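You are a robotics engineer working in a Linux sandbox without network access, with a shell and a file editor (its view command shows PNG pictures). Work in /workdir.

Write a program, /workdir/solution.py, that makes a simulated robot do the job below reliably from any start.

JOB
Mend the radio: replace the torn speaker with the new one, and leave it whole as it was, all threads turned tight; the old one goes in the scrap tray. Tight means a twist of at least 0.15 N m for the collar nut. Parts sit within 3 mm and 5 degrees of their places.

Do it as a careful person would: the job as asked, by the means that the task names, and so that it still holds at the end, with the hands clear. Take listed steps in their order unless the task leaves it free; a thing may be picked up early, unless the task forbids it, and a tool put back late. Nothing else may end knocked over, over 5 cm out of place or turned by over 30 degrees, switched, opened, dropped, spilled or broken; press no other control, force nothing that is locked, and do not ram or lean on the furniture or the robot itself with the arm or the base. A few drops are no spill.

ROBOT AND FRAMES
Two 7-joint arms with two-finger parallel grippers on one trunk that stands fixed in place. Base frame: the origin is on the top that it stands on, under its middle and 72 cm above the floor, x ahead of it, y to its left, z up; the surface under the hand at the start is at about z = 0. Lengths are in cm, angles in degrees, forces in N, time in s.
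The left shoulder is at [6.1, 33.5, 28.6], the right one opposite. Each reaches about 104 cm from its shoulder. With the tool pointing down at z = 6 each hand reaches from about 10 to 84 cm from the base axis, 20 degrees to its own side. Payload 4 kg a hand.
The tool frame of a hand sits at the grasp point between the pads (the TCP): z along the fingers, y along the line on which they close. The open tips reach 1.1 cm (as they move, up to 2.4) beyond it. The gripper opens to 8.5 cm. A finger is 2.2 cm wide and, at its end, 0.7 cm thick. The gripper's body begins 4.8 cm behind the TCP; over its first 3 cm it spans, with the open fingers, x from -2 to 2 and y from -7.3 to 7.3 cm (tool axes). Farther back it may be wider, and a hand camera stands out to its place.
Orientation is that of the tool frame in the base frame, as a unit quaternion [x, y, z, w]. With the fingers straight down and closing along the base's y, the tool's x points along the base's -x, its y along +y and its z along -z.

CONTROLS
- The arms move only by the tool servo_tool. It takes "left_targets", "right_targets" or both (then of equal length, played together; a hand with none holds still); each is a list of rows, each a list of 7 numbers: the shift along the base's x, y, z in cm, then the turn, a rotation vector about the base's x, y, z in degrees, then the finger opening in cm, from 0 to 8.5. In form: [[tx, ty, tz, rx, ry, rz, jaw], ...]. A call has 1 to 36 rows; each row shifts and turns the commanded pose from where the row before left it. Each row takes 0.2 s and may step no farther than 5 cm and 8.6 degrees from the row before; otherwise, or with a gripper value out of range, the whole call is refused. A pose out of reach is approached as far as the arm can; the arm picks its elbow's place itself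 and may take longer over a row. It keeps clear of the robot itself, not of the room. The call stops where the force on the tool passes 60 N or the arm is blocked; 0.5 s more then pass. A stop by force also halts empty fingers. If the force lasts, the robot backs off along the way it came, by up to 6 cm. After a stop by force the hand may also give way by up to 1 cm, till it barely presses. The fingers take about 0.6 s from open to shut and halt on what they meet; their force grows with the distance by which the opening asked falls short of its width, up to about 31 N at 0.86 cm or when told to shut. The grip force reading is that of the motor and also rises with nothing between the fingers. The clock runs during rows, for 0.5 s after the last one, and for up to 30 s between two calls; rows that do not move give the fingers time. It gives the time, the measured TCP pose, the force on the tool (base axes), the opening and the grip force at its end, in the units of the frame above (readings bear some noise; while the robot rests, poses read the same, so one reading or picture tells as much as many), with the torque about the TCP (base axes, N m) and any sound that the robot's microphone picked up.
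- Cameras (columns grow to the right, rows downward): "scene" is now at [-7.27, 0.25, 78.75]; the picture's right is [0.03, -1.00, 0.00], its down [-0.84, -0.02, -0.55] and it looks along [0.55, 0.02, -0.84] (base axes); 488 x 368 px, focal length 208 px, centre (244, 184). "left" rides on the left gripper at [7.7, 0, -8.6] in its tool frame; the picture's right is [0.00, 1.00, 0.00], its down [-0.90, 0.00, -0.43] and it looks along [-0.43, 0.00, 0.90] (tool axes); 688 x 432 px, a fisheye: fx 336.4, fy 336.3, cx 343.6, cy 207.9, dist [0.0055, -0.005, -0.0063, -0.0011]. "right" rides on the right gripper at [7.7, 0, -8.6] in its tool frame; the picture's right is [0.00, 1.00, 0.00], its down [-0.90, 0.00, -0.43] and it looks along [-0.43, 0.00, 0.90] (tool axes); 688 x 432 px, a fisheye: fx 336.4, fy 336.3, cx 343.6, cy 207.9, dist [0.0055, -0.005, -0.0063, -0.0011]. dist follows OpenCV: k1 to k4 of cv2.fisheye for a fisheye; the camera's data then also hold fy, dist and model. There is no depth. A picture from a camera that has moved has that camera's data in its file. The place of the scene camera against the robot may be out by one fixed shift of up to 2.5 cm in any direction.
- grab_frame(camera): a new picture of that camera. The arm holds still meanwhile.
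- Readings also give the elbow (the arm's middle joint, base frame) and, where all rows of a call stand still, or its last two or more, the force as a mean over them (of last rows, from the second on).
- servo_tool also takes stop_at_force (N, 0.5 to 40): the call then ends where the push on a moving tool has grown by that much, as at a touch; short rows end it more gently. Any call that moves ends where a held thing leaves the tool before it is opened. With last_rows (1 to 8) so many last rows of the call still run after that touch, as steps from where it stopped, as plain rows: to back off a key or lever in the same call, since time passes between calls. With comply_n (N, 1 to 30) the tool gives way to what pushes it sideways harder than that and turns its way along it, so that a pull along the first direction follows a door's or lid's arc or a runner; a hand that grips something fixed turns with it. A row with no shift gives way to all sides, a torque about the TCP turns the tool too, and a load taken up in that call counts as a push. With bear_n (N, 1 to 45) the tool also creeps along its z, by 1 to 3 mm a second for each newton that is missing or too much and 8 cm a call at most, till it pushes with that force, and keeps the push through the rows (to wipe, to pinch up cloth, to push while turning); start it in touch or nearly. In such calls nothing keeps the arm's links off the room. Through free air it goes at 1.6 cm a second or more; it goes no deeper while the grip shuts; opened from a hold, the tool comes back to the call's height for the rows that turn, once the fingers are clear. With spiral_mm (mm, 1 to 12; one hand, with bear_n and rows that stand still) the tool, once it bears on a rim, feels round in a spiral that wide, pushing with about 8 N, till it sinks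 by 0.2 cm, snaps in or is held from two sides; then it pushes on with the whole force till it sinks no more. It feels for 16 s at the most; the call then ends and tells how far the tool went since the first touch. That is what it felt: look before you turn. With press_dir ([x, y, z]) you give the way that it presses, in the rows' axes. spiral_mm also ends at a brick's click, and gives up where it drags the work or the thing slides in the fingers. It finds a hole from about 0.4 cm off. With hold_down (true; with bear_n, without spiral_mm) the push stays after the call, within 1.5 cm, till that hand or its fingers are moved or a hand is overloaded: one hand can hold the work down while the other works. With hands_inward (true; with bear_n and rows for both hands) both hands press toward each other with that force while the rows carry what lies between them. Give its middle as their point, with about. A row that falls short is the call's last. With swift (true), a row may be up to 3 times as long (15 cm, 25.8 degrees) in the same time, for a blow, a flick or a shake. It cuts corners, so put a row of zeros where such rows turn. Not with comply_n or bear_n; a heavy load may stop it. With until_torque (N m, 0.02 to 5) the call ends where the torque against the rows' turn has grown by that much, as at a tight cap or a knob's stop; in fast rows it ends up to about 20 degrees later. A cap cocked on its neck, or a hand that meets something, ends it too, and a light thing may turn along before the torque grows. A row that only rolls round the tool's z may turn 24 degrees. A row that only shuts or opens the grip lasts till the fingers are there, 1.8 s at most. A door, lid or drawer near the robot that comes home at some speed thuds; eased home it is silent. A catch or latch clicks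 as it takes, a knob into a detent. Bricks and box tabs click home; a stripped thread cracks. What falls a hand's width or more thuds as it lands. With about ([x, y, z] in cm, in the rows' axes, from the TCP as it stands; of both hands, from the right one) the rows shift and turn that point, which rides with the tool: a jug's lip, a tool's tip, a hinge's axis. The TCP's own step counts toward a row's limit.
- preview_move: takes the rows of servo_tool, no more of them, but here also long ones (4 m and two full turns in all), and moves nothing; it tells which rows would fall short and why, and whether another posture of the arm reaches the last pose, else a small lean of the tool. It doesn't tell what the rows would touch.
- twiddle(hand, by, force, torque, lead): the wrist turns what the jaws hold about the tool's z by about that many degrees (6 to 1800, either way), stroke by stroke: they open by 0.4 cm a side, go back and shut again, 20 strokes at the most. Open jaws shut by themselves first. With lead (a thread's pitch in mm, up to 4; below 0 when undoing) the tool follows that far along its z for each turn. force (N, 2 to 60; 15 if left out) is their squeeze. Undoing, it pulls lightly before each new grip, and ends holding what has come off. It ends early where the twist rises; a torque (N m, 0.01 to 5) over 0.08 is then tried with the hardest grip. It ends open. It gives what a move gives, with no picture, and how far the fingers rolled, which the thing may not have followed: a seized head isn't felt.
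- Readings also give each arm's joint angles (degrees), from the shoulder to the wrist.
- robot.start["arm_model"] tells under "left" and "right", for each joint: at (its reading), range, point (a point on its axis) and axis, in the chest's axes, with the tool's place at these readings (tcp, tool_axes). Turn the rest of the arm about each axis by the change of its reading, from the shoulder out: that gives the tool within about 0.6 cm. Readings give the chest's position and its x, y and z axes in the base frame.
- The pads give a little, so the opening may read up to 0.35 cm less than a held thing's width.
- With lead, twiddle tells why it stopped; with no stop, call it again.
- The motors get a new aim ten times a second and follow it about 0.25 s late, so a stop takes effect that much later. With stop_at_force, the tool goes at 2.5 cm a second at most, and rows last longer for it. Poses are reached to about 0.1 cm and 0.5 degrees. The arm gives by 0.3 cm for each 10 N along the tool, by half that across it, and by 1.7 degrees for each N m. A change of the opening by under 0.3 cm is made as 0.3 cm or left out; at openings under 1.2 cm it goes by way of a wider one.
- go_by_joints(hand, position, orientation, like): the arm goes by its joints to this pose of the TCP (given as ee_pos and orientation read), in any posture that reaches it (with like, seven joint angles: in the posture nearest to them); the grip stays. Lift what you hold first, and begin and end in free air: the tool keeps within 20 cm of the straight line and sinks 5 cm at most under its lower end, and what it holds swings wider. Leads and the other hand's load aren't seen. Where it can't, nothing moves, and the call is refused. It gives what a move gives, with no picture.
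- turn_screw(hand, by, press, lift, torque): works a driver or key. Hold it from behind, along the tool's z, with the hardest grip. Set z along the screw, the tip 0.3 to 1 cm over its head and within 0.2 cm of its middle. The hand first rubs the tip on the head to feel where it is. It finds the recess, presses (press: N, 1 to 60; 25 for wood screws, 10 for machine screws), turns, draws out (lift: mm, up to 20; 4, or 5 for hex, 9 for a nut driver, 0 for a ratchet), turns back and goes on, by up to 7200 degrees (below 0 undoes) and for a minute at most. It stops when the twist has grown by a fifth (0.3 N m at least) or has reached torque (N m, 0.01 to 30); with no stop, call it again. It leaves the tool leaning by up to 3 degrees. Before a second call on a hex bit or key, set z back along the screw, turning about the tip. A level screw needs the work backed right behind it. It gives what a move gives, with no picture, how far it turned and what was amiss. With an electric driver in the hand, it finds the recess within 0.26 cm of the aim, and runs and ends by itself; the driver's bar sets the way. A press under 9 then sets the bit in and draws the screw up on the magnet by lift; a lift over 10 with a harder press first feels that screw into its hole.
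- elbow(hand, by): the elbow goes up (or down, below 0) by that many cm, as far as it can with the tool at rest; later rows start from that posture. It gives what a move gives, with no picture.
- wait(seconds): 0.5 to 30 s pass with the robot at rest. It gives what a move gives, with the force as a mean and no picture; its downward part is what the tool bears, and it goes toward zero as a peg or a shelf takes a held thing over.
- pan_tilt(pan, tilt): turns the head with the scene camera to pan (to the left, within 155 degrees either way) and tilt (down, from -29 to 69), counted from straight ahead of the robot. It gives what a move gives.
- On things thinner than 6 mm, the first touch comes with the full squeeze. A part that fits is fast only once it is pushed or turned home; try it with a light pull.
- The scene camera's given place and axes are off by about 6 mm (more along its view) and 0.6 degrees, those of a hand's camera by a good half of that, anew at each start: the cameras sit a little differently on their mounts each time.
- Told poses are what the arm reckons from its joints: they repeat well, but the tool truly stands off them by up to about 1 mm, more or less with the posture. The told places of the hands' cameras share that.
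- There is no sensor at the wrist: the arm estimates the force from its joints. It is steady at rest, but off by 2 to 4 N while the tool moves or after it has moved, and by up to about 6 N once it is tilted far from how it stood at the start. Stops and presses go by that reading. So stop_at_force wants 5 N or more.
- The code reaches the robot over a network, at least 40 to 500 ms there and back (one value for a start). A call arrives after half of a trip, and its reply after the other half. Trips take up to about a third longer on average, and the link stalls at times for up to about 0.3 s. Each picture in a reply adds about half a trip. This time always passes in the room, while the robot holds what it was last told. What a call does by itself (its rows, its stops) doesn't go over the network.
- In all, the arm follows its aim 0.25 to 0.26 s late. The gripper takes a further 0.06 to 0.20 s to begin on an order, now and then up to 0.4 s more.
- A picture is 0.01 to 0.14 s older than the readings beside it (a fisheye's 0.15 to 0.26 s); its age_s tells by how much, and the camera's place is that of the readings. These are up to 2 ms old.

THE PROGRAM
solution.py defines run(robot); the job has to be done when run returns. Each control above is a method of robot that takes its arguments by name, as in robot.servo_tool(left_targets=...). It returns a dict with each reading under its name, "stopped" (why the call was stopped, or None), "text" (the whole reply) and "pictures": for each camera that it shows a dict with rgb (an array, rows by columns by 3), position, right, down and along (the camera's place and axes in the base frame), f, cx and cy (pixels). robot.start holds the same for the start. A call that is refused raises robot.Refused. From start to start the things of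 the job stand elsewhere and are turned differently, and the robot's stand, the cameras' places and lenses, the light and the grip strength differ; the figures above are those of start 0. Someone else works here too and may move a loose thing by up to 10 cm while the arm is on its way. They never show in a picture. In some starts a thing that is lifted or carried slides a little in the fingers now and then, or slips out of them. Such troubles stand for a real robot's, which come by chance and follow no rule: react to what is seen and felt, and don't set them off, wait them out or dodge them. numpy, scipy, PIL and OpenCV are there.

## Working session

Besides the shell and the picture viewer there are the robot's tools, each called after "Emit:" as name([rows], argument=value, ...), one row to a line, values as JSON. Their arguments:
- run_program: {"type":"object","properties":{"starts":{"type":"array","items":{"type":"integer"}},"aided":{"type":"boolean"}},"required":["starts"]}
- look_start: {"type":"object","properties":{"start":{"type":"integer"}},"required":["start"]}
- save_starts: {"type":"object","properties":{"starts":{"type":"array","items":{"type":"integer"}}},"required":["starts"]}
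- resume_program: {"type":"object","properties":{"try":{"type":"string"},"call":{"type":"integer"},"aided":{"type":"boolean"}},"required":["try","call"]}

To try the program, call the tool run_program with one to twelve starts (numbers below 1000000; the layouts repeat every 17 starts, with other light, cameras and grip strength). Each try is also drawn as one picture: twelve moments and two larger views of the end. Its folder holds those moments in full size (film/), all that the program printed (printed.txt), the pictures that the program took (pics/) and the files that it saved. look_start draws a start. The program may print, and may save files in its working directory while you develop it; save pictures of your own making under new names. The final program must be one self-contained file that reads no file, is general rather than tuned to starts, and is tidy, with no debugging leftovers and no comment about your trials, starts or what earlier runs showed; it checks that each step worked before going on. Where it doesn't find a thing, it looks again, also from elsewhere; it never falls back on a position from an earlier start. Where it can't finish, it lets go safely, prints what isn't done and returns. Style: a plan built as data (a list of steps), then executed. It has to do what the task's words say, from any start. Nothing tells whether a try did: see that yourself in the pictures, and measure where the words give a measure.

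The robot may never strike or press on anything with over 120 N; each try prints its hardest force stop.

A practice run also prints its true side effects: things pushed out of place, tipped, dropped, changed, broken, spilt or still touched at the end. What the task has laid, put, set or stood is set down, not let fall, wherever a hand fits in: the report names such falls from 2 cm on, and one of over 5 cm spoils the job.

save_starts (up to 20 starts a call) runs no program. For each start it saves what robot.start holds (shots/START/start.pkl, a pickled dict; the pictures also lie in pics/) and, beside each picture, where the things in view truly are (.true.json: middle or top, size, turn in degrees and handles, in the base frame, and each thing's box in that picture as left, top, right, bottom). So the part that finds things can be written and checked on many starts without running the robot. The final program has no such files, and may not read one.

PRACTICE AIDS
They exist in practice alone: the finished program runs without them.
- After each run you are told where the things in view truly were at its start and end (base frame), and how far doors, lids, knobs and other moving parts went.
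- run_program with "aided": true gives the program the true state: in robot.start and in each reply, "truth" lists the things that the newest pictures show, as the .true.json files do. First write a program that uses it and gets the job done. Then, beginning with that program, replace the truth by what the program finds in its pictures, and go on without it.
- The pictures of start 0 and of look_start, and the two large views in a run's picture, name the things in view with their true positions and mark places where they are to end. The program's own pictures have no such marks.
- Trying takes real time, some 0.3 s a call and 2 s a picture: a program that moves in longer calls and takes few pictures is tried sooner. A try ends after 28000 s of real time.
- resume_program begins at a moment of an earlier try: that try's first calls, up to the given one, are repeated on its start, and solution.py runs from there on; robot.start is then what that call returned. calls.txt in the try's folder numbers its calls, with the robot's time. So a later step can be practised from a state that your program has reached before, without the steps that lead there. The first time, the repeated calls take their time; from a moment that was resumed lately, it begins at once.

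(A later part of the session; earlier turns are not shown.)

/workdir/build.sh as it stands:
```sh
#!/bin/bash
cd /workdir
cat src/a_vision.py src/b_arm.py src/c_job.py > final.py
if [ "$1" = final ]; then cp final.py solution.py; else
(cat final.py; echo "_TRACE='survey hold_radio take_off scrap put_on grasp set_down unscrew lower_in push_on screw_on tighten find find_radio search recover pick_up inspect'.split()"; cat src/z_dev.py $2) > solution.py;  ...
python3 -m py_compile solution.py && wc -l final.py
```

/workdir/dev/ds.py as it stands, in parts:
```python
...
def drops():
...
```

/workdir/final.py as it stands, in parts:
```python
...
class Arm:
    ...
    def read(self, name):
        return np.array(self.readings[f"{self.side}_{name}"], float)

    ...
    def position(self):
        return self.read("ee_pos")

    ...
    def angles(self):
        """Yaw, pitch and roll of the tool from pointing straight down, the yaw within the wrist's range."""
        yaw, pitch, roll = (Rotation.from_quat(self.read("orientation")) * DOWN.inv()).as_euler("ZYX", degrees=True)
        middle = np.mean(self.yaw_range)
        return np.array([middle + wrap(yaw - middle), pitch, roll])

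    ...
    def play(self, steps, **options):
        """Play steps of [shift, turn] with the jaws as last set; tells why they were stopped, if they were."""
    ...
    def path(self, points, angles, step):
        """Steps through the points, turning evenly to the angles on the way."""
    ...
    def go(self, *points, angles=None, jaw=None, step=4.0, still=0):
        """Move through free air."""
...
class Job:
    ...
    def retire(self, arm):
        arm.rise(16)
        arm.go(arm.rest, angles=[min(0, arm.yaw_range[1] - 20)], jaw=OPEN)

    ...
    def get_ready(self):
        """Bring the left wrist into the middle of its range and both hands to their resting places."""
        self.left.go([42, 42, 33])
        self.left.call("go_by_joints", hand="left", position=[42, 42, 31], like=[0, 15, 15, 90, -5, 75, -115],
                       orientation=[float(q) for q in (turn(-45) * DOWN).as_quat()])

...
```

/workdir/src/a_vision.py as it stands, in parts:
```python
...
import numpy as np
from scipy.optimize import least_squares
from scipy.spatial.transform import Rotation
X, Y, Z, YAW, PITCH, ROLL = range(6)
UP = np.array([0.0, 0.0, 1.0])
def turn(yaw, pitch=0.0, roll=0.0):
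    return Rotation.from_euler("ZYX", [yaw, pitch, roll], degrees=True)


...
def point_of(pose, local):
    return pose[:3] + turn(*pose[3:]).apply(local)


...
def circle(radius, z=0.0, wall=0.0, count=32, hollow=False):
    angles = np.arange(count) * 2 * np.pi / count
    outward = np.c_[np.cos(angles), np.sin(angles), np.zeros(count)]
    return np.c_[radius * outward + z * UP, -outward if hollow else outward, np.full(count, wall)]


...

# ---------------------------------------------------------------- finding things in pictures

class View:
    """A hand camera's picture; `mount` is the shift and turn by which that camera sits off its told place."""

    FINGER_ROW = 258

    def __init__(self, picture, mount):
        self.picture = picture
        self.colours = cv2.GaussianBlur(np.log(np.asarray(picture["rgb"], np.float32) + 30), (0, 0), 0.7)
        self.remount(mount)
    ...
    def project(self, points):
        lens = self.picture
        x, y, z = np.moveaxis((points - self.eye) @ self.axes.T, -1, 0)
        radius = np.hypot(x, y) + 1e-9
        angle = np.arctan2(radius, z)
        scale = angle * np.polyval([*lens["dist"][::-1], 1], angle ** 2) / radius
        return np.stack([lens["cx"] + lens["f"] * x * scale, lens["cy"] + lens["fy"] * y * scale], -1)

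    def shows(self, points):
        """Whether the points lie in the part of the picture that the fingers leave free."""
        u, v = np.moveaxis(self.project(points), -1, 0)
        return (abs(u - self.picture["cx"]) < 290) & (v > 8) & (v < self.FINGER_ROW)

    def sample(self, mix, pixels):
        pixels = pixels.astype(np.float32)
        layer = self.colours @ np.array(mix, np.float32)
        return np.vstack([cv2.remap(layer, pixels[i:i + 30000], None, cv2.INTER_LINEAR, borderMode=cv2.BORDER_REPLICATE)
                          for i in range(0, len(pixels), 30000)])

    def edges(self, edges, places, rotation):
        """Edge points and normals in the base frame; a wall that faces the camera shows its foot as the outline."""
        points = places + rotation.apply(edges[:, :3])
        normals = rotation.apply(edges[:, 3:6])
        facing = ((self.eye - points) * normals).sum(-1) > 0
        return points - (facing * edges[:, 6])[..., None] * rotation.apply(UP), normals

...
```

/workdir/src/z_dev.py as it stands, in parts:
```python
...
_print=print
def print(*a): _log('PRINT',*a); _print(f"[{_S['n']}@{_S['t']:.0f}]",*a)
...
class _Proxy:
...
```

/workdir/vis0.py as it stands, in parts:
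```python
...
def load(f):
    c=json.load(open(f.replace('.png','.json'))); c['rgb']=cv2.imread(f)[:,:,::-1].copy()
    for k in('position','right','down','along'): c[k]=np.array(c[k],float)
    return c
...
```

```bash
cd /workdir && cat dev/ds.py && cat dev/x3.py && cat vis0.py && cat mont.py && cat dev/lg.py && ls runs | tail -30 && nproc
```

```text
import sys,glob,json,re; sys.path.insert(0,'/workdir'); sys.path.insert(0,'/workdir/src')
import numpy as np, cv2
from vis0 import load
def pics(run):
    calls=[int(m.group(1)) for l in open(run+'/log.txt') if (m:=re.match(r'\s+# (\d+) PIC',l))]
    files=sorted([f for f in glob.glob(run+'/pics/*.png') if not f.split('/')[-1].startswith('000')],key=lambda f:int(f.split('/')[-1].split('_')[0]))
    assert len(calls)==len(files),(run,len(calls),len(files))
    return dict(zip(calls,files))
NAME={'knob':'radio knob','nut':'collar nut','ring':'speaker ring','front':'radio front'}
def drops():
    out=[]
    for run in sorted(glob.glob('/workdir/runs/020_start*')):
        P=pics(run); prev=[]
        for l in open(run+'/drops.txt'):
            d=json.loads(l); d['run']=run.split('start')[1]; d['files']=[P[c] for c in d['calls']]
            n=NAME.get(d['name'].split()[-1],d['name'])
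            known=[np.array(p[:2]) for k,p in d['state']['parts'].items() if p is not None and k!=d['name'] and k.split()[-1]==d['name'].split()[-1]]
            known+=[np.array(e['true']['centre'][:2]) for e in prev if e['name'].split()[-1]==d['name'].split()[-1] and e['true']]
            C=[t for t in d['truth'] if t['name']==n and all(np.linalg.norm(t['centre'][:2]-k)>0.7 for k in known)]
            d['true']=C[0] if C else None; d['known']=known; out.append(d); prev.append(d)
    return out
if __name__=='__main__':
    from a_vision import *
    D=drops(); T=[]
    for i,d in enumerate(D):
        t=d['true']; print(i,d['run'],d['name'],d['tilt'],t and (t['centre'],t['tilt']),end=' | ')
        if not t: continue
        v=View(load(d['files'][1]),np.array(d['state']['mounts'][d['side']=='right'])); c=v.project(np.array(t['centre']))
        h=max(t['size'])*0.9*336/np.linalg.norm(v.eye-t['centre']); k=140/(2*h)
        im=cv2.warpAffine(np.ascontiguousarray(v.picture['rgb'][:,:,::-1]),np.array([[-k,0,70+k*c[0]],[0,-k,70+k*c[1]]]),(140,140),flags=cv2.INTER_CUBIC)
        cv2.putText(im,f"{i} t{t['tilt']}",(2,12),0,0.45,(0,255,255),1); T.append(im)
    while len(T)%10: T.append(T[0]*0)
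    cv2.imwrite('m1.png',np.vstack([np.hstack(T[i:i+10]) for i in range(0,len(T),10)]))

def run(robot):
    r=_Proxy(robot); job=Job(r); arm=job.right
    rng=np.random.default_rng(int(abs(sum(robot.start['right_ee_pos'])*1000+robot.start['pictures']['scene']['rgb'].sum())))
    def do(steps):
        for a,*b in steps:
            for _ in range(3):
                try: getattr(job,a)(*b); break
                except Mishap as e: print(e)
    def truth(n):
        T=r.grab_frame(camera='right')['truth']
        return [t['yaw'] for t in T if t['name']==n and t['centre'][0]<42.9]
    do(PLAN[:5])
    part=job.parts['near nut']; job.find_radio(arm)
    point=point_of(job.seat_of(part),part.grip); out=[]
    for k in range(4):
        job.grasp(arm,part,job.seat_of(part),job.radio[YAW]-45); arm.roll(rng.uniform(40,110)); arm.load=None
        if k%2: job.regrip(arm,part,point,rng.uniform(0,60))
        res=[]
        for j in range(1+k//2):
            st=arm.call('twiddle',hand='right',by=240,force=20,torque=0.27,lead=1); res.append((arm.readings['fingers rolled'],arm.readings['strokes'],'rose' in str(st)))
        arm.jaw=3.8; arm.rise(job.travel); job.look_at(arm,point,16); out.append((res,truth('collar nut'),truth('radio front')))
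    print(out)
    do(PLAN[5:10])
    F=open('drops.txt','w')
    def drop(name,over,seated=False):
        part=job.parts[name]; a=job.use(part.side)
        try:
            if seated: job.find_radio(a); job.grasp(a,part,job.seat_of(part),0)
            else: job.find(a,part); job.grasp(a,part,part.pose,-15 if name!='front' else part.pose[YAW])
            h=job.carry_height(part); p=np.r_[(point_of(job.radio,part.seat) if over is None else np.array(over))[:2]+rng.normal(0,0.8,2),h+(1 if over is None else -1)]
            tilt=rng.choice([0,25,45,55]) if name!='front' else 0
            a.rise(h,step=1.5); a.go([*p[:2],h+1],p,angles=[rng.uniform(-130,-50) if tilt else -15*(name!='front'),tilt if part.side=='right' else -tilt*0.8])
            if name=='front': a.go(a.position+turn(0).apply(part.grip)*[1,1,0])
            a.grip(min(8.5,part.width+3)); a.rise(17); n0=_S['n']; a.go(a.position,angles=[-10])
            files=[]
            for d,z in (((0,0),26),((0,-8),17),((0,8),17),((-6,0),17)):
                job.look_at(a,p+[*d,0],z,-10 if part.side=='left' else 0); files.append(_S['n'])
            T=[t for t in r.grab_frame(camera=a.side)['truth'] if any(w in t['name'] for w in _WATCH)]
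            F.write(_json.dumps(dict(name=name,side=a.side,at=p.tolist(),tilt=int(tilt),calls=files,state=_json.loads(_dump(job)),truth=T))+'\n'); F.flush()
            part.pose=None
        except (Mishap,GiveUp) as e: print(name,e); a.grip(8.5); a.rise(17)
    mode=rng.integers(2)
    drop('torn speaker',None if rng.random()<0.75 else (33,-14),True)
    drop('new speaker',(42,38))
    drop('ring',None if rng.random()<0.4 else (50,0))
    if mode: drop('front',None)
    else: do([('put_on','front')])
    drop('near knob',None); drop('far nut',None); drop('near nut',(29,0)); drop('far knob',(36,-6))
    job.clear_hands()
import json,cv2,numpy as np
def load(f):
    c=json.load(open(f.replace('.png','.json'))); c['rgb']=cv2.imread(f)[:,:,::-1].copy()
    for k in('position','right','down','along'): c[k]=np.array(c[k],float)
    return c
def proj(c,P):
    d=np.asarray(P,float)-c['position']
    x,y,z=d@c['right'],d@c['down'],d@c['along']
    if c.get('model')=='fisheye':
        r=np.hypot(x,y)+1e-12; th=np.arctan2(r,z); k=c['dist']; t2=th*th
        s=th*(1+t2*(k[0]+t2*(k[1]+t2*(k[2]+t2*k[3]))))/r
        return np.stack([c['cx']+c['f']*x*s,c['cy']+c['fy']*y*s],-1)
    return np.stack([c['cx']+c['f']*x/z,c['cy']+c['f']*y/z],-1)
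def top(c,x0,x1,y0,y1,z,ppc=40,grid=True):
    xs=x1-(np.arange(int((x1-x0)*ppc))+0.0)/ppc; ys=y1-(np.arange(int((y1-y0)*ppc))+0.0)/ppc
    X,Y=np.meshgrid(xs,ys,indexing='ij'); uv=proj(c,np.stack([X,Y,np.full_like(X,z)],-1)).astype(np.float32)
    im=cv2.remap(c['rgb'],uv[...,0],uv[...,1],cv2.INTER_CUBIC)[:,:,::-1].copy()
    if grid:
        for x in range(int(np.ceil(x0)),int(x1)+1):
            r=int(round((x1-x)*ppc)); cv2.line(im,(0,r),(8,r),(0,255,0),1); cv2.putText(im,str(x),(10,r+4),0,0.35,(0,255,0),1)
            for y in range(int(np.ceil(y0)),int(y1)+1): cv2.circle(im,(int(round((y1-y)*ppc)),r),1,(0,255,0),-1)
        for y in range(int(np.ceil(y0)),int(y1)+1):
            q=int(round((y1-y)*ppc)); cv2.putText(im,str(y),(q-6,12),0,0.35,(0,255,0),1)
    return im
import sys,cv2,numpy as np
# mont.py out cols scale rot files...
out,cols,sc,rot=sys.argv[1],int(sys.argv[2]),float(sys.argv[3]),int(sys.argv[4])
ims=[]
for f in sys.argv[5:]:
    im=cv2.imread(f)
    if rot: im=im[::-1,::-1].copy()
    im=cv2.resize(im,(int(688*sc),int(432*sc)),interpolation=cv2.INTER_CUBIC if sc>1 else cv2.INTER_AREA)
    cv2.putText(im,f.split('/')[-1],(3,14),0,0.5,(0,255,0),1)
    ims.append(im)
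while len(ims)%cols: ims.append(np.zeros_like(ims[0]))
cv2.imwrite(out,np.vstack([np.hstack(ims[i:i+cols]) for i in range(0,len(ims),cols)]))
#!/usr/bin/env python3
"""lg.py run start from to : compact view of log between call numbers"""
import sys,re,glob
run,start,a,b=sys.argv[1],sys.argv[2],int(sys.argv[3]),int(sys.argv[4])
f=glob.glob(f'/workdir/runs/{int(run):03d}_start{start}*/log.txt')[0]
n=0
for l in open(f):
    m=re.match(r'\s+# (\d+)',l)
    if m: n=int(m.group(1))
    if a<=n<=b:
        l=l.rstrip()
        l=re.sub(r'np\.float64\(([-\d.]{1,4})\d*\)',r'\1',l); l=l.replace('array','').replace('servo ','').replace('stop_at_force','sf').replace("'","")
        l=re.sub(r' J7 [-\d.]+','',l) if len(sys.argv)<6 else l
        l=re.sub(r'\s+',' ',l).replace('[ ','[').replace(' ]',']').replace(', ',' ').replace(' ,','').replace('. ',' ').replace('.]',']').replace('stopped in row','row')
        print(l[:210])
016_start2
016_start3
016_start5
016_start7
017_start1
017_start2
017_start5
017_start7
018_start2
018_start7
019_start10
019_start11
019_start12
019_start13
019_start14
019_start15
019_start16
019_start3
019_start4
019_start6
019_start8
019_start9
020_start1
020_start10
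020_start11
020_start13
020_start14
020_start2
020_start6
020_start8
2
```

View /workdir/m1.png

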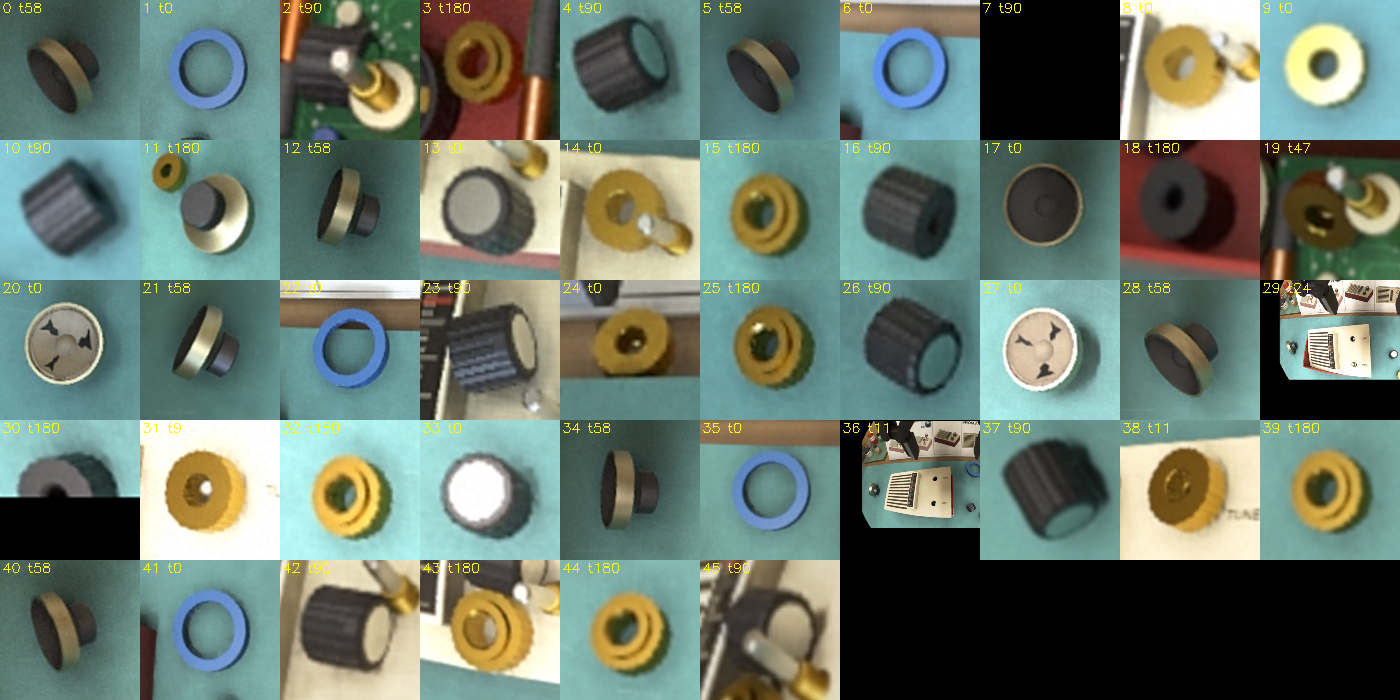

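```bash
cd /workdir && cat > dev/t2.py <<'EOF'
import sys; sys.path.insert(0,'/workdir/dev')
from ds import *
from a_vision import *
np.set_printoptions(precision=2,suppress=True,linewidth=200)
D=drops()
seen=set()
for i,d in enumerate(D):
    key=(d['run'],d['side'])
    if key in seen: continue
    seen.add(key)
    for f in d['files'][:2]:
        v=View(load(f),np.array(d['state']['mounts'][d['side']=='right']))
        c=v.colours[8:258,54:634].reshape(-1,3); m=c[(c[:,1]-c[:,0]>0.15)]
        mat=np.median(m,0)
        print(key,len(m)/len(c)//0.01,np.exp(mat)-30,'R-G %.2f B-G %.2f'%(mat[0]-mat[1],mat[2]-mat[1]),end=' | ')
    print()
print(D[0]['truth'][:3])
EOF
python3 dev/t2.py; python3 mont.py m2.png 3 0.75 1 $(python3 - <<'EOF'
import sys; sys.path.insert(0,'/workdir/dev')
from ds import *
D=drops()
print(*[D[i]['files'][k] for i,k in((2,0),(11,1),(13,0),(20,1),(29,1),(42,2))])
EOF
)
```

```text
('1', 'left') 55.0 [103.28 142.99 138.37] R-G -0.26 B-G -0.03 | ('1', 'left') 68.0 [ 86.38 119.43 113.07] R-G -0.25 B-G -0.04 | 
('1', 'right') 32.0 [ 96.62 133.59 130.61] R-G -0.26 B-G -0.02 | ('1', 'right') 34.0 [102.83 142.71 140.98] R-G -0.26 B-G -0.01 | 
('10', 'left') 58.0 [104.25 150.43 155.26] R-G -0.30 B-G 0.03 | ('10', 'left') 69.0 [ 87.28 126.31 126.33] R-G -0.29 B-G 0.00 | 
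('10', 'right') 29.0 [111.18 162.77 173.33] R-G -0.31 B-G 0.05 | ('10', 'right') 32.0 [113.07 165.66 179.55] R-G -0.31 B-G 0.07 | 
('11', 'right') 45.0 [104.81 154.11 148.89] R-G -0.31 B-G -0.03 | ('11', 'right') 45.0 [112.03 164.66 158.45] R-G -0.32 B-G -0.03 | 
('11', 'left') 57.0 [ 97.68 140.56 133.88] R-G -0.29 B-G -0.04 | ('11', 'left') 69.0 [ 78.21 112.82 105.63] R-G -0.28 B-G -0.05 | 
('13', 'left') 56.0 [113.37 156.59 148.46] R-G -0.26 B-G -0.04 | ('13', 'left') 66.0 [ 87.29 122.33 113.38] R-G -0.26 B-G -0.06 | 
('13', 'right') 63.0 [ 96.91 139.47 133.51] R-G -0.29 B-G -0.04 | ('13', 'right') 64.0 [ 89.67 127.32 123.56] R-G -0.27 B-G -0.02 | 
('14', 'right') 45.0 [110.61 163.22 162.8 ] R-G -0.32 B-G -0.00 | ('14', 'right') 42.0 [ 98.89 147.18 147.56] R-G -0.32 B-G 0.00 | 
('14', 'left') 57.0 [ 92.79 135.94 130.01] R-G -0.30 B-G -0.04 | ('14', 'left') 70.0 [ 83.51 120.2  115.48] R-G -0.28 B-G -0.03 | 
('2', 'right') 44.0 [155.1  213.09 209.08] R-G -0.27 B-G -0.02 | ('2', 'right') 42.0 [157.88 216.83 212.1 ] R-G -0.27 B-G -0.02 | 
('2', 'left') 54.0 [126.18 169.19 163.8 ] R-G -0.24 B-G -0.03 | ('2', 'left') 69.0 [106.33 144.51 136.43] R-G -0.25 B-G -0.05 | 
('6', 'left') 54.0 [114.43 156.9  150.89] R-G -0.26 B-G -0.03 | ('6', 'left') 69.0 [ 87.12 119.98 112.53] R-G -0.25 B-G -0.05 | 
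('6', 'right') 30.0 [106.74 147.09 141.  ] R-G -0.26 B-G -0.03 | ('6', 'right') 33.0 [106.81 147.77 142.85] R-G -0.26 B-G -0.03 | 
('8', 'left') 56.0 [109.33 146.15 138.3 ] R-G -0.23 B-G -0.05 | ('8', 'left') 67.0 [ 91.31 123.05 112.56] R-G -0.23 B-G -0.07 | 
('8', 'right') 30.0 [106.47 146.37 140.84] R-G -0.26 B-G -0.03 | ('8', 'right') 32.0 [111.93 153.82 151.23] R-G -0.26 B-G -0.01 | 
[{'name': 'new speaker', 'centre': [43.1, 37.0, 3.1], 'size': [5.0, 5.0, 2.9], 'yaw': -29.0, 'tilt': 58, 'foot_top_z': [-0.2, 6.4]}, {'name': 'speaker ring', 'centre': [49.4, 0.7, 1.7], 'size': [5.8, 5.8, 1.0], 'yaw': -105.0, 'tilt': 0, 'foot_top_z': [1.2, 2.2]}, {'name': 'radio front', 'centre': [28.6, 23.2, 2.3], 'size': [18.0, 10.6, 2.2], 'yaw': -90.0, 'tilt': 0, 'foot_top_z': [1.2, 3.4]}]
```

View /workdir/m2.png

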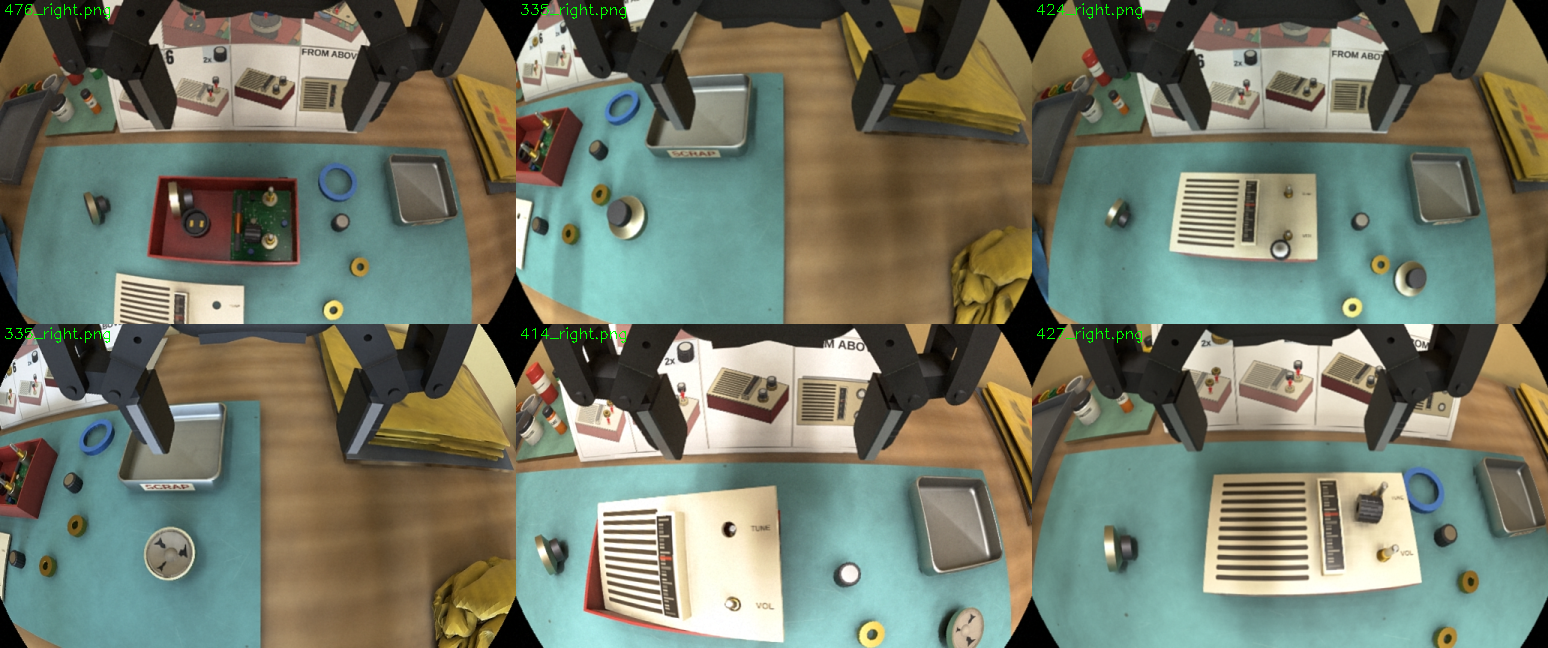

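```bash
cd /workdir && cat > dev/x4.py <<'EOF'

def run(robot):
    r=_Proxy(robot); job=Job(r); arm=job.right
    job.get_ready(); job.retire(job.left)
    for spot in ((31,-12),(33,-2)):
        for yaw in (-90,-120,-150,-165,70):
            out=[]
            try:
                arm.go([*arm.position[:2],20],angles=[arm.angles[0],0],jaw=2.3); arm.go([*spot,20],angles=[yaw])
                for z,p in ((8,-35),(4.3,-35),(4.3,-42),(7,0),(7,55),(3.8,55),(3.8,62),(3.8,68)):
                    st=arm.play([*arm.path([[*spot,z]],[yaw,p],2.0),np.zeros(6)])
                    e=np.linalg.norm(arm.position-[*spot,z]); a=arm.angles
                    f=np.linalg.norm(arm.read('ft_force'))
                    out.append(f"{p}:{e:.1f}/{abs(a[1]-p)+abs(a[0]-yaw):.0f}/F{f:.0f}")
                    if p==55 and z<5: J=arm.read('joint angles').round().tolist(); r.grab_frame(camera='scene')
                    if st or f>12: out.append(str(st)[:60]); break
                arm.go([*spot,9],angles=[yaw,30])
            except Mishap as e: out.append(str(e)[:70])
            _print(spot,yaw,*out,J if 'J' in dir() else '')
EOF
./build.sh dev dev/x4.py
```

```text
767 final.py
```

Emit:
run_program(starts=[0], aided=true)

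```text
start 0: the program ran to its end; ended at 175 s after 119 calls; force stops 0; side effects: none; picture: runs/021_start0/film.png
truly, at the start (base frame, cm): new speaker middle [40.8, 31.8, 2.7], turned -94.0 degrees; radio front middle [42.0, 17.0, 6.5], turned -90.0 degrees; collar nut middle [39.4, 11.4, 6.8], turned -90.0 degrees; radio knob middle [39.4, 11.4, 8.6], turned -90.0 degrees; collar nut middle [44.6, 11.4, 6.8], turned -90.0 degrees; radio knob middle [44.6, 11.4, 8.6], turned -90.0 degrees; scrap tray top [46.5, -13.0, 1.6], turned -90.0 degrees; scrap tray middle [46.5, -13.0, 2.6], turned -90.0 degrees; glue tube middle [63.0, 45.0, 4.2], turned -90.0 degrees; radio leaflet middle [66.5, 12.2, 13.3], turned -91.0 degrees; paste jar middle [63.0, 54.0, 3.6], turned -90.0 degrees; radio case middle [42.4, 17.0, 5.1], turned -90.0 degrees; supplies mat middle [68.0, 49.5, 0.6], turned -90.0 degrees; flux bottle middle [73.5, 42.7, 4.7], turned -90.0 degrees; solder tube middle [73.5, 49.5, 4.7], turned -90.0 degrees; contact spray can middle [73.5, 56.3, 6.2], turned -90.0 degrees
truly, at the end (base frame, cm): new speaker middle [40.8, 31.8, 2.7], turned -94.0 degrees; radio front middle [42.0, 17.0, 6.5], turned -90.0 degrees; collar nut middle [39.4, 11.4, 6.8], turned -90.0 degrees; radio knob middle [39.4, 11.4, 8.6], turned -90.0 degrees; collar nut middle [44.6, 11.4, 6.8], turned -90.0 degrees; radio knob middle [44.6, 11.4, 8.6], turned -90.0 degrees; scrap tray top [46.5, -13.0, 1.6], turned -90.0 degrees; scrap tray middle [46.5, -13.0, 2.6], turned -90.0 degrees; radio case middle [42.4, 17.0, 5.1], turned -90.0 degrees; teal work mat middle [38.0, 17.0, 0.6], turned -90.0 degrees; glue tube middle [63.0, 45.0,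 4.2], turned -90.0 degrees; paste jar middle [63.0, 54.0, 3.6], turned -90.0 degrees; blue cloth middle [27.3, 66.9, 2.1], its own corners [[34.6, 75.7, 0.1], [23.8, 73.7, 0.1], [21.6, 57.8, 0.1], [39.1, 67.4, 1.5]], 22% lying open; radio leaflet middle [66.5, 12.2, 13.3], turned -91.0 degrees; supplies mat middle [68.0, 49.5, 0.6], turned -90.0 degrees; flux bottle middle [73.5, 42.7, 4.7], turned -90.0 degrees
(31, -12) -90 -35:0.1/0/F2 -35:0.1/0/F2 -42:0.2/0/F2 0:0.1/0/F0 55:0.1/1/F1 55:0.1/0/F2 62:0.1/0/F1 68:0.1/0/F1 [-46.0, 75.0, -50.0, 140.0, 35.0, -5.0, 74.0]
(31, -12) -120 -35:0.1/0/F2 -35:0.1/0/F1 -42:0.1/0/F2 0:0.0/0/F1 55:0.1/35/F2 55:3.3/35/F2 62:3.3/42/F2 68:3.3/48/F2 the right arm didn't get there (out of reach) [22.0, 25.0, -11.0, 145.0, 37.0, -8.0, -9.0]
(31, -12) -150 -35:0.1/0/F0 -35:0.1/0/F2 -42:0.1/0/F1 0:0.1/0/F1 55:0.1/37/F1 55:3.2/37/F1 62:3.2/44/F1 68:3.2/50/F1 the right arm didn't get there (out of reach) [56.0, 24.0, 16.0, 145.0, 29.0, -6.0, -42.0]
(31, -12) -165 -35:0.1/0/F1 -35:0.1/0/F0 -42:0.1/0/F1 0:0.1/1/F2 55:0.0/36/F2 55:3.1/35/F2 62:3.2/42/F2 68:3.2/48/F2 the right arm didn't get there (out of reach) [71.0, 26.0, 27.0, 145.0, 2.0, -5.0, -36.0]
(31, -12) 70 -35:2.4/8/F1 -35:5.9/8/F1 -42:5.8/14/F1 0:0.0/0/F3 55:0.1/0/F2 55:0.1/0/F3 62:0.0/0/F2 68:0.1/0/F3 [28.0, 77.0, -52.0, 79.0, 45.0, 108.0, 158.0]
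(33, -2) -90 -35:0.1/0/F2 -35:0.1/0/F2 -42:0.1/1/F1 0:0.1/0/F1 55:0.1/0/F2 55:0.0/0/F1 62:0.1/0/F2 68:0.0/0/F2 [-17.0, 66.0, -38.0, 136.0, 50.0, -27.0, 42.0]
(33, -2) -120 -35:0.1/0/F2 -35:1.0/6/F19 None [-17.0, 66.0, -38.0, 136.0, 50.0, -27.0, 42.0]
(33, -2) -150 -35:0.1/0/F1 -35:0.0/0/F1 -42:0.1/0/F1 0:0.1/0/F2 55:0.1/19/F1 55:3.2/19/F2 62:3.1/25/F0 68:3.1/31/F1 [82.0, 36.0, 26.0, 145.0, -10.0, -29.0, -25.0]
(33, -2) -165 -35:0.1/1/F1 -35:0.1/0/F1 -42:0.1/0/F1 0:0.0/0/F2 55:0.1/0/F2 55:0.1/0/F1 62:0.1/1/F2 68:0.0/1/F2 [100.0, 60.0, 21.0, 143.0, -49.0, -49.0, -34.0]
(33, -2) 70 -35:0.1/0/F1 -35:0.1/0/F1 -42:0.1/4/F1 0:0.0/0/F1 55:0.1/1/F3 55:0.7/3/F17 None [42.0, 76.0, -39.0, 57.0, 37.0, 111.0, 171.0]
```

```bash
cd /workdir && cp -r src src_v1 && python3 - <<'EOF'
import sys; sys.path.insert(0,'/workdir/dev')
from ds import *
from a_vision import *
D=drops()
def tints(v):
    c=v.colours; t=np.stack([c[...,0]-c[...,1],c[...,1]-c[...,2],c[...,1]],-1)
    s=t[8:258,54:634].reshape(-1,3); mat=np.median(s[s[:,0]<-0.15],0)
    return t-mat+[-0.28,0.02,0]
rows=[]
for i,k in((2,0),(13,1),(42,2),(20,1)):
    d=D[i]; v=View(load(d['files'][k]),np.zeros(6)); t=tints(v)[0:270,60:630][::-1,::-1]
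    im=v.picture['rgb'][0:270,60:630,::-1][::-1,::-1]
    def cls(lo,hi): return np.all((t>lo)&(t<hi),-1)
    a=np.zeros_like(im)
    a[cls([-0.15,-0.2,-9],[0.25,0.45,9])]=(110,110,110)
    a[cls([-0.15,-0.2,-9],[0.2,0.25,-0.25])]=(255,255,255)
    a[cls([-0.05,0.45,-9],[0.42,9,9])]=(0,255,255)
    a[cls([-9,-9,-9],[0,-0.2,9])]=(255,0,0)
    rows.append(np.hstack([im,a]))
cv2.imwrite('m2.png',np.vstack(rows))
EOF
```

```text
(no output)
```

View /workdir/m2.png

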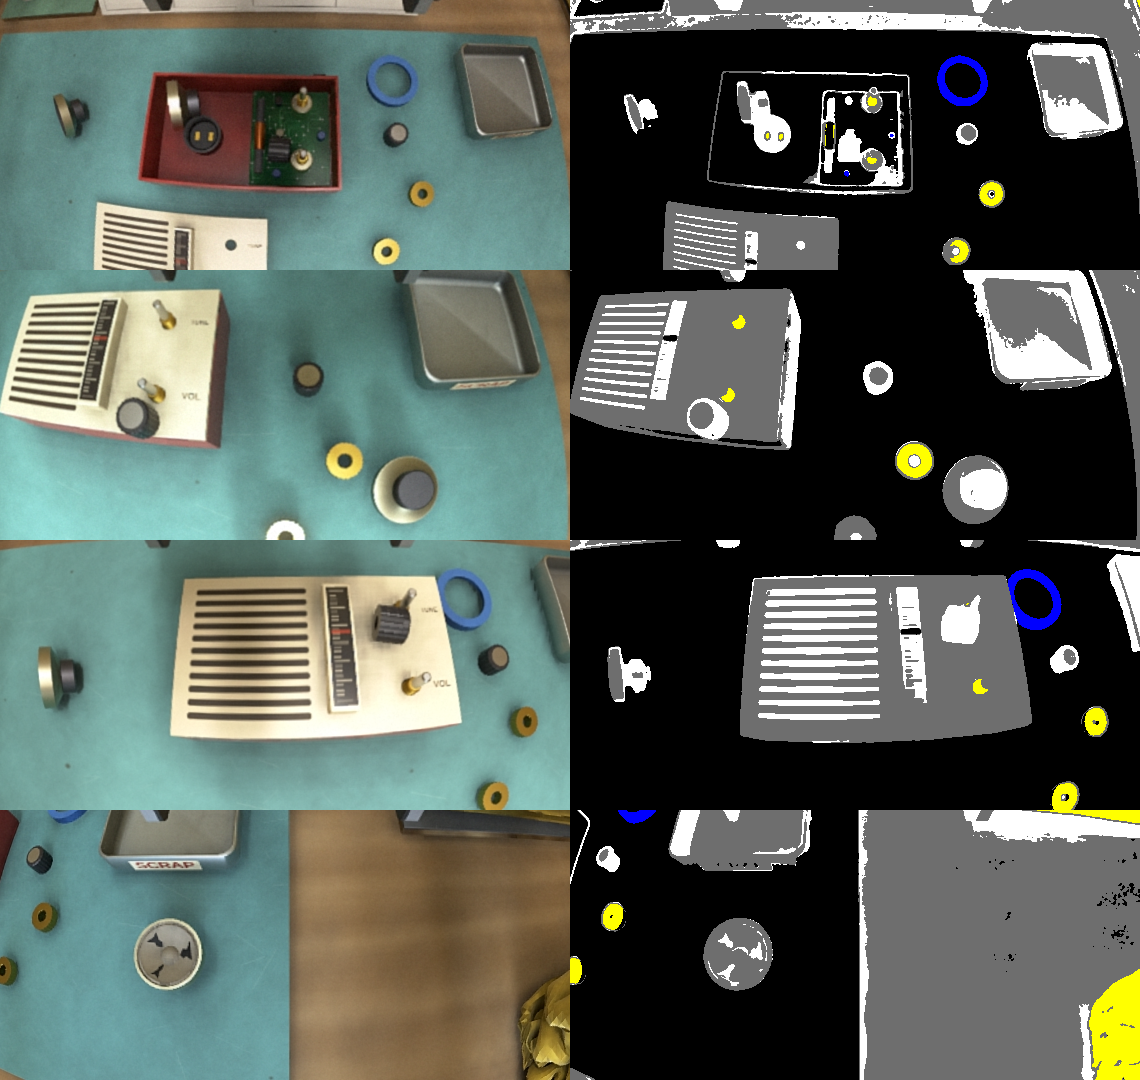

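```bash
cd /workdir && python3 - <<'EOF'
p='src/a_vision.py'; s=open(p).read()
s=s.replace('''

# ---------------------------------------------------------------- finding things in pictures
''','''

class Body:
    """A round part however it lies: the (radius, z) corners of its profile, and the bounds of its tints.

    Tints are the logs of red over green, of green over blue and of green over the mat's green.
    Within `cap` of its axis, the top face is of another tint.
    """

    def __init__(self, profile, least, most, tilts, cap=0.0):
        self.least, self.most, self.tilts = least, most, tilts
        rows = []
        for start, end in zip(np.array(profile[:-1], float), np.array(profile[1:], float)):
            length = np.linalg.norm(end - start)
            outward, upward = (end - start)[::-1] * [-1, 1] / length
            for radius, z in np.linspace(start, end, 2 + int(length / 0.7)):
                ring = circle(radius, z, count=int(6 + 6 * radius))
                rows.append(np.c_[ring[:, :3], outward * ring[:, 3:6] + upward * UP])
        self.points, self.normals = np.hsplit(np.vstack(rows), 2)
        self.tinted = (self.points[:, Z] < 0) | (np.linalg.norm(self.points, axis=1) > cap - 0.01)
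        self.radius, self.height = self.points[:, X].max(), -self.points[:, Z].min()

    def lying(self, middle, yaw, tilt):
        return np.r_[middle + turn(yaw, tilt).apply(UP) * self.height / 2, yaw, tilt, 0]


KNOB_BODY = Body([(0.2, 0), (0.65, 0), (0.95, -0.01), (1.12, -0.2), (1.12, -1.9), (0.4, -1.9)],
                 (-0.15, -0.2, -9), (0.2, 0.25, -0.25), (0, 90, 180), cap=0.8)
NUT_BODY_ = Body([(0.75, 0), (1.27, 0), (1.27, -0.8), (0.95, -0.8), (0.95, -1.2), (0.75, -1.2)],
                (-0.05, 0.45, -9), (0.42, 9, 9), (0, 90, 180))
RING_BODY = Body([(2.15, 0), (2.9, 0), (2.9, -1), (2.55, -1), (2.55, -0.5), (2.15, -0.5)],
                 (-9, -9, -9), (0, -0.2, 9), (0, 40, 80, 140, 180))
SPEAKER_BODY = Body([(0.5, 0), (2.5, 0), (2.5, -1), (1.3, -1.5), (1.3, -2.9), (0.5, -2.9)],
                    (-0.16, -0.2, -9), (0.22, 0.45, 9), (0, 58, 100, 180))


# ---------------------------------------------------------------- finding things in pictures
''')
s=s.replace('''    def sample(self, mix, pixels):
        pixels = pixels.astype(np.float32)
        layer = self.colours @ np.array(mix, np.float32)
        return np.vstack([cv2.remap(layer, pixels[i:i + 30000], None, cv2.INTER_LINEAR, borderMode=cv2.BORDER_REPLICATE)
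                          for i in range(0, len(pixels), 30000)])
''','''    def sample(self, mix, pixels):
        return sample(self.colours @ np.array(mix, np.float32), pixels)

    def mask(self, body):
        """Where the picture has the body's tints; the teal mat tells the colour of the light."""
        tints = self.colours @ np.array([[1, 0, 0], [-1, 1, 1], [0, -1, 0]], np.float32)
        tints += MAT_TINTS - np.median(tints[(tints[..., 0] < -0.15) & (tints[..., 1] < 0.15)], axis=0)
        return np.all((tints > body.least) & (tints < body.most), axis=-1).astype(np.uint8)

    def cover(self, layer, points, value):
        cv2.fillConvexPoly(layer, cv2.convexHull(np.round(self.project(points)).astype(np.int32)), value)
''')
s=s.replace('''class View:''','''def sample(layer, pixels):
    layer, pixels = np.asarray(layer, np.float32), pixels.astype(np.float32)
    return np.vstack([cv2.remap(layer, pixels[i:i + 30000], None, cv2.INTER_LINEAR, borderMode=cv2.BORDER_REPLICATE)
                      for i in range(0, len(pixels), 30000)])


class View:''')
s=s.replace('''class Body:''','''MAT_TINTS = np.array([-0.28, 0.02, 0.0], np.float32)


class Body:''')
s+='''

def patches(view, body, places, known, keep=3):
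    """The places at which the picture shows a lone patch of the body's tints that is none of the known things."""
    mask = view.mask(body)
    for points in known:
        view.cover(mask, points, 0)
    places = places[view.shows(places)]
    on, around = ([circle(body.radius * k, count=12)[:, :3] for k in scales] for scales in ((0.3, 0.6, 0.9), (1.7, 2.2)))
    scores = [sample(mask, view.project(places[:, None] + np.vstack(rings))).mean(1) for rings in (on, around)]
    scores, found = scores[0] - scores[1], []
    while len(found) < keep and len(scores) and scores.max() > 0.15:
        found.append((places[scores.argmax()], scores.max()))
        scores[np.linalg.norm((places - found[-1][0])[:, :2], axis=1) < 2 * body.radius] = 0
    return found


def fit_body(views, body, middle, relief):
    """The pose in which the body, resting on the relief, lies within its tints in all views; also how well it does."""
    masks = [view.mask(body) for view in views]
    outside = [cv2.distanceTransform(1 - mask, cv2.DIST_L2, 5) - cv2.distanceTransform(mask, cv2.DIST_L2, 5)
               for mask in masks]
    outside = [cv2.GaussianBlur(layer, (0, 0), 0.8) for layer in outside]

    def misfit(values, yaw):
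        rotation = turn(yaw, *values[3:])
        points, normals = values[:3] + rotation.apply(body.points), rotation.apply(body.normals)
        errors = []
        for view, layer in zip(views, outside):
            rays = view.eye - points
            seen = np.clip(4 * (rays * normals).sum(1) / np.linalg.norm(rays, axis=1) + 0.5, 0, 1)
            pixels = sample(layer, view.project(points)[None])[0] * np.where(body.tinted, 1, -1)
            errors.append(np.sqrt(seen / seen.sum() / len(views) * np.log1p(np.logaddexp(0, pixels) ** 2 / 4)))
        gap = (points[:, Z] - relief(points)).min()
        return np.r_[np.concatenate(errors), 0.3 * np.tanh(gap / 0.4)]

    def refine(pose, steps):
        result = least_squares(misfit, pose[[X, Y, Z, PITCH, ROLL]], args=(pose[YAW],), x_scale=[1, 1, 1, 30, 30],
                               jac=lambda values, yaw: approx_fprime(values, misfit, [0.02] * 3 + [0.6] * 2, yaw),
                               max_nfev=steps)
        return 2 * result.cost, np.r_[result.x[:3], pose[YAW], result.x[3:]]

    starts = [body.lying(middle, yaw, tilt) for tilt in body.tilts for yaw in range(0, 360, 45 if tilt % 180 else 360)]
    rough = sorted((refine(pose, 6) for pose in starts), key=lambda found: found[0])
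    return sorted((refine(pose, 25) for _, pose in rough[:6]), key=lambda found: found[0])
'''
s=s.replace("import least_squares","import approx_fprime, least_squares")
open(p,'w').write(s)
EOF
cat > dev/t3.py <<'EOF'
import sys,time; sys.path.insert(0,'/workdir/dev')
from ds import *
from a_vision import *
np.set_printoptions(precision=2,suppress=True,linewidth=200)
D=drops(); B={'knob':KNOB_BODY,'nut':NUT_BODY_,'ring':RING_BODY,'speaker':SPEAKER_BODY}
T=[]
for i,d in enumerate(D):
    if len(sys.argv)>1 and str(i) not in sys.argv[1:]: continue
    t=d['true']; kind=d['name'].split()[-1]
    if not t or kind not in B: continue
    b=B[kind]; radio=np.array(d['state']['radio']); closed=d['state']['closed']
    def relief(P):
        L=turn(radio[3]).inv().apply(P-radio[:3]); inside=(abs(L[:,0])<5.3)&(abs(L[:,1])<9)
        return radio[2]+np.where(inside,0 if closed else np.where(L[:,1]<0,-3.2,-4.7),-5)
    V=[View(load(f),np.array(d['state']['mounts'][d['side']=='right'])) for f in d['files']]
    c=np.array(t['centre']); V=[v for v in V if v.shows(c)]
    if len(V)<2: print(i,'not seen'); continue
    t0=time.time(); R=fit_body(V,b,c+np.random.default_rng(i).normal(0,0.3,3),relief)
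    ax=lambda p: turn(*p[3:]).apply(UP); tilt=lambda p: np.degrees(np.arccos(ax(p)[2]))
    e,p=R[0]; rival=[(round(x,3),round(tilt(q))) for x,q in R if ax(q)@ax(p)<0.7][:1]
    print(i,kind,len(V),'true',t['tilt'],'fit %.0f'%tilt(p),'d',point_of(p,[0,0,-b.height/2])-c,'cost %.3f'%e,rival,'%.1fs'%(time.time()-t0))
    for v in V[-2:]:
        cc=v.project(c); h=max(t['size'])*0.9*336/np.linalg.norm(v.eye-c); k=110/(2*h)
        im=cv2.warpAffine(np.ascontiguousarray(v.picture['rgb'][:,:,::-1]),np.array([[-k,0,55+k*cc[0]],[0,-k,55+k*cc[1]]]),(110,110),flags=cv2.INTER_CUBIC)
        P=point_of(p,b.points); N=turn(*p[3:]).apply(b.normals); s=((v.eye-P)*N).sum(1)>0
        for u,tt in zip(v.project(P[s]),b.tinted[s]): cv2.circle(im,tuple(np.round(55-k*(u-cc)).astype(int).tolist()),0,(0,0,255) if tt else (0,255,0),-1)
        cv2.putText(im,f"{i}",(2,12),0,0.45,(0,255,255),1); T.append(im)
while len(T)%12: T.append(T[0]*0)
cv2.imwrite('m1.png',np.vstack([np.hstack(T[i:i+12]) for i in range(0,len(T),12)]))
EOF
python3 dev/t3.py
```

```text
0 speaker 4 true 58 fit 71 d [-0.09  0.15  0.26] cost 0.101 [(np.float64(0.159), 108)] 0.9s
1 ring 4 true 0 fit 179 d [0.11 0.23 0.02] cost 0.130 [(np.float64(0.152), 0)] 0.8s
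2 knob 4 true 90 fit 85 d [0.   0.34 0.17] cost 0.198 [(np.float64(0.2), 159)] 0.5s
3 nut 4 true 180 fit 104 d [ 0.56  0.47 -0.32] cost 0.556 [(np.float64(0.612), 101)] 0.7s
4 knob 4 true 90 fit 92 d [ 0.09  0.32 -0.01] cost 0.205 [(np.float64(0.286), 169)] 0.6s
5 speaker 4 true 58 fit 76 d [-0.07  0.16  0.34] cost 0.093 [(np.float64(0.15), 113)] 0.8s
6 ring 4 true 0 fit 175 d [0.18 0.02 0.18] cost 0.101 [(np.float64(0.126), 1)] 1.0s
7 not seen
8 nut 4 true 0 fit 83 d [-0.16  0.03  0.57] cost 0.101 [(np.float64(0.103), 163)] 0.7s
9 nut 4 true 0 fit 102 d [ 0.09 -0.04  0.74] cost 0.908 [(np.float64(0.927), 105)] 0.6s
10 knob 4 true 90 fit 84 d [ 0.12 -0.01 -0.01] cost 0.218 [(np.float64(0.255), 166)] 0.5s
11 speaker 4 true 180 fit 176 d [0.   0.14 0.05] cost 0.047 [(np.float64(0.102), 126)] 0.9s
12 speaker 4 true 58 fit 64 d [ 0.02 -0.04 -0.01] cost 0.092 [(np.float64(0.256), 95)] 0.8s
13 knob 4 true 0 fit 4 d [-0.09  0.06 -0.07] cost 0.035 [(np.float64(0.321), 91)] 0.7s
14 nut 4 true 0 fit 165 d [0.01 0.05 0.28] cost 0.148 [(np.float64(0.165), 91)] 0.5s
15 nut 4 true 180 fit 175 d [-0.07  0.11  0.  ] cost 2.225 [(np.float64(2.266), 92)] 0.5s
16 knob 4 true 90 fit 161 d [-0.09  0.05 -0.08] cost 0.145 [(np.float64(0.166), 86)] 0.5s
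17 speaker 4 true 0 fit 62 d [-0.22  0.01  0.49] cost 0.009 [(np.float64(0.013), 115)] 0.7s
18 knob 4 true 180 fit 169 d [0.17 0.2  0.14] cost 0.453 [(np.float64(0.46), 102)] 0.6s
19 nut 4 true 47 fit 95 d [-0.25  0.06  0.22] cost 0.121 [(np.float64(0.168), 94)] 0.5s
20 speaker 4 true 0 fit 137 d [0.57 0.42 1.24] cost 0.018 [(np.float64(0.025), 21)] 0.7s
21 speaker 4 true 58 fit 64 d [0.18 0.02 0.02] cost 0.105 [(np.float64(0.275), 112)] 0.8s
22 ring 4 true 0 fit 178 d [0.12 0.03 0.05] cost 0.063 [(np.float64(0.074), 1)] 0.9s
23 knob 3 true 90 fit 88 d [ 0.07 -0.14 -0.02] cost 0.100 [(np.float64(0.119), 131)] 0.5s
24 nut 3 true 0 fit 67 d [ 0.02 -0.16  0.01] cost 0.104 [(np.float64(0.109), 139)] 0.4s
25 nut 4 true 180 fit 176 d [ 0.19  0.04 -0.  ] cost 0.189 [(np.float64(0.223), 95)] 0.5s
26 knob 4 true 90 fit 101 d [0.14 0.04 0.04] cost 0.161 [(np.float64(0.233), 115)] 0.5s
27 speaker 4 true 0 fit 130 d [0.14 0.54 1.24] cost 0.018 [(np.float64(0.029), 16)] 0.7s
28 speaker 4 true 58 fit 79 d [-0.21  0.29  0.31] cost 0.093 [(np.float64(0.16), 106)] 0.6s
30 not seen
31 nut 4 true 9 fit 104 d [ 0.16  0.32 -0.37] cost 0.720 [(np.float64(0.791), 81)] 0.6s
32 nut 4 true 180 fit 174 d [-0.13  0.05 -0.01] cost 2.056 [(np.float64(2.111), 95)] 0.4s
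33 knob 4 true 0 fit 12 d [-0.07  0.07  0.06] cost 0.143 [(np.float64(0.52), 95)] 0.4s
34 speaker 4 true 58 fit 64 d [0.02 0.03 0.03] cost 0.103 [(np.float64(0.276), 99)] 0.8s
35 ring 4 true 0 fit 178 d [ 0.02 -0.05  0.03] cost 0.120 [(np.float64(0.146), 0)] 0.9s
37 knob 3 true 90 fit 96 d [ 0.11  0.12 -0.02] cost 0.275 [(np.float64(0.331), 118)] 0.4s
38 nut 3 true 11 fit 101 d [0.16 0.23 0.07] cost 0.169 [(np.float64(0.178), 87)] 0.4s
39 nut 4 true 180 fit 174 d [0.02 0.01 0.06] cost 2.403 [(np.float64(2.457), 93)] 0.4s
40 speaker 4 true 58 fit 65 d [0.15 0.15 0.09] cost 0.107 [(np.float64(0.191), 114)] 0.7s
41 ring 4 true 0 fit 175 d [0.01 0.05 0.18] cost 0.231 [(np.float64(0.261), 1)] 0.9s
42 knob 3 true 90 fit 91 d [0.04 0.02 0.03] cost 0.090 [(np.float64(0.097), 82)] 0.4s
43 nut 4 true 180 fit 111 d [ 0.05 -0.25  0.42] cost 2.520 [(np.float64(2.587), 93)] 0.6s
44 nut 4 true 180 fit 100 d [-0.26 -0.16  0.62] cost 0.530 [(np.float64(0.652), 90)] 0.5s
45 knob 2 true 90 fit 76 d [-0.    0.71  0.11] cost 0.086 [(np.float64(0.097), 62)] 0.4s
```

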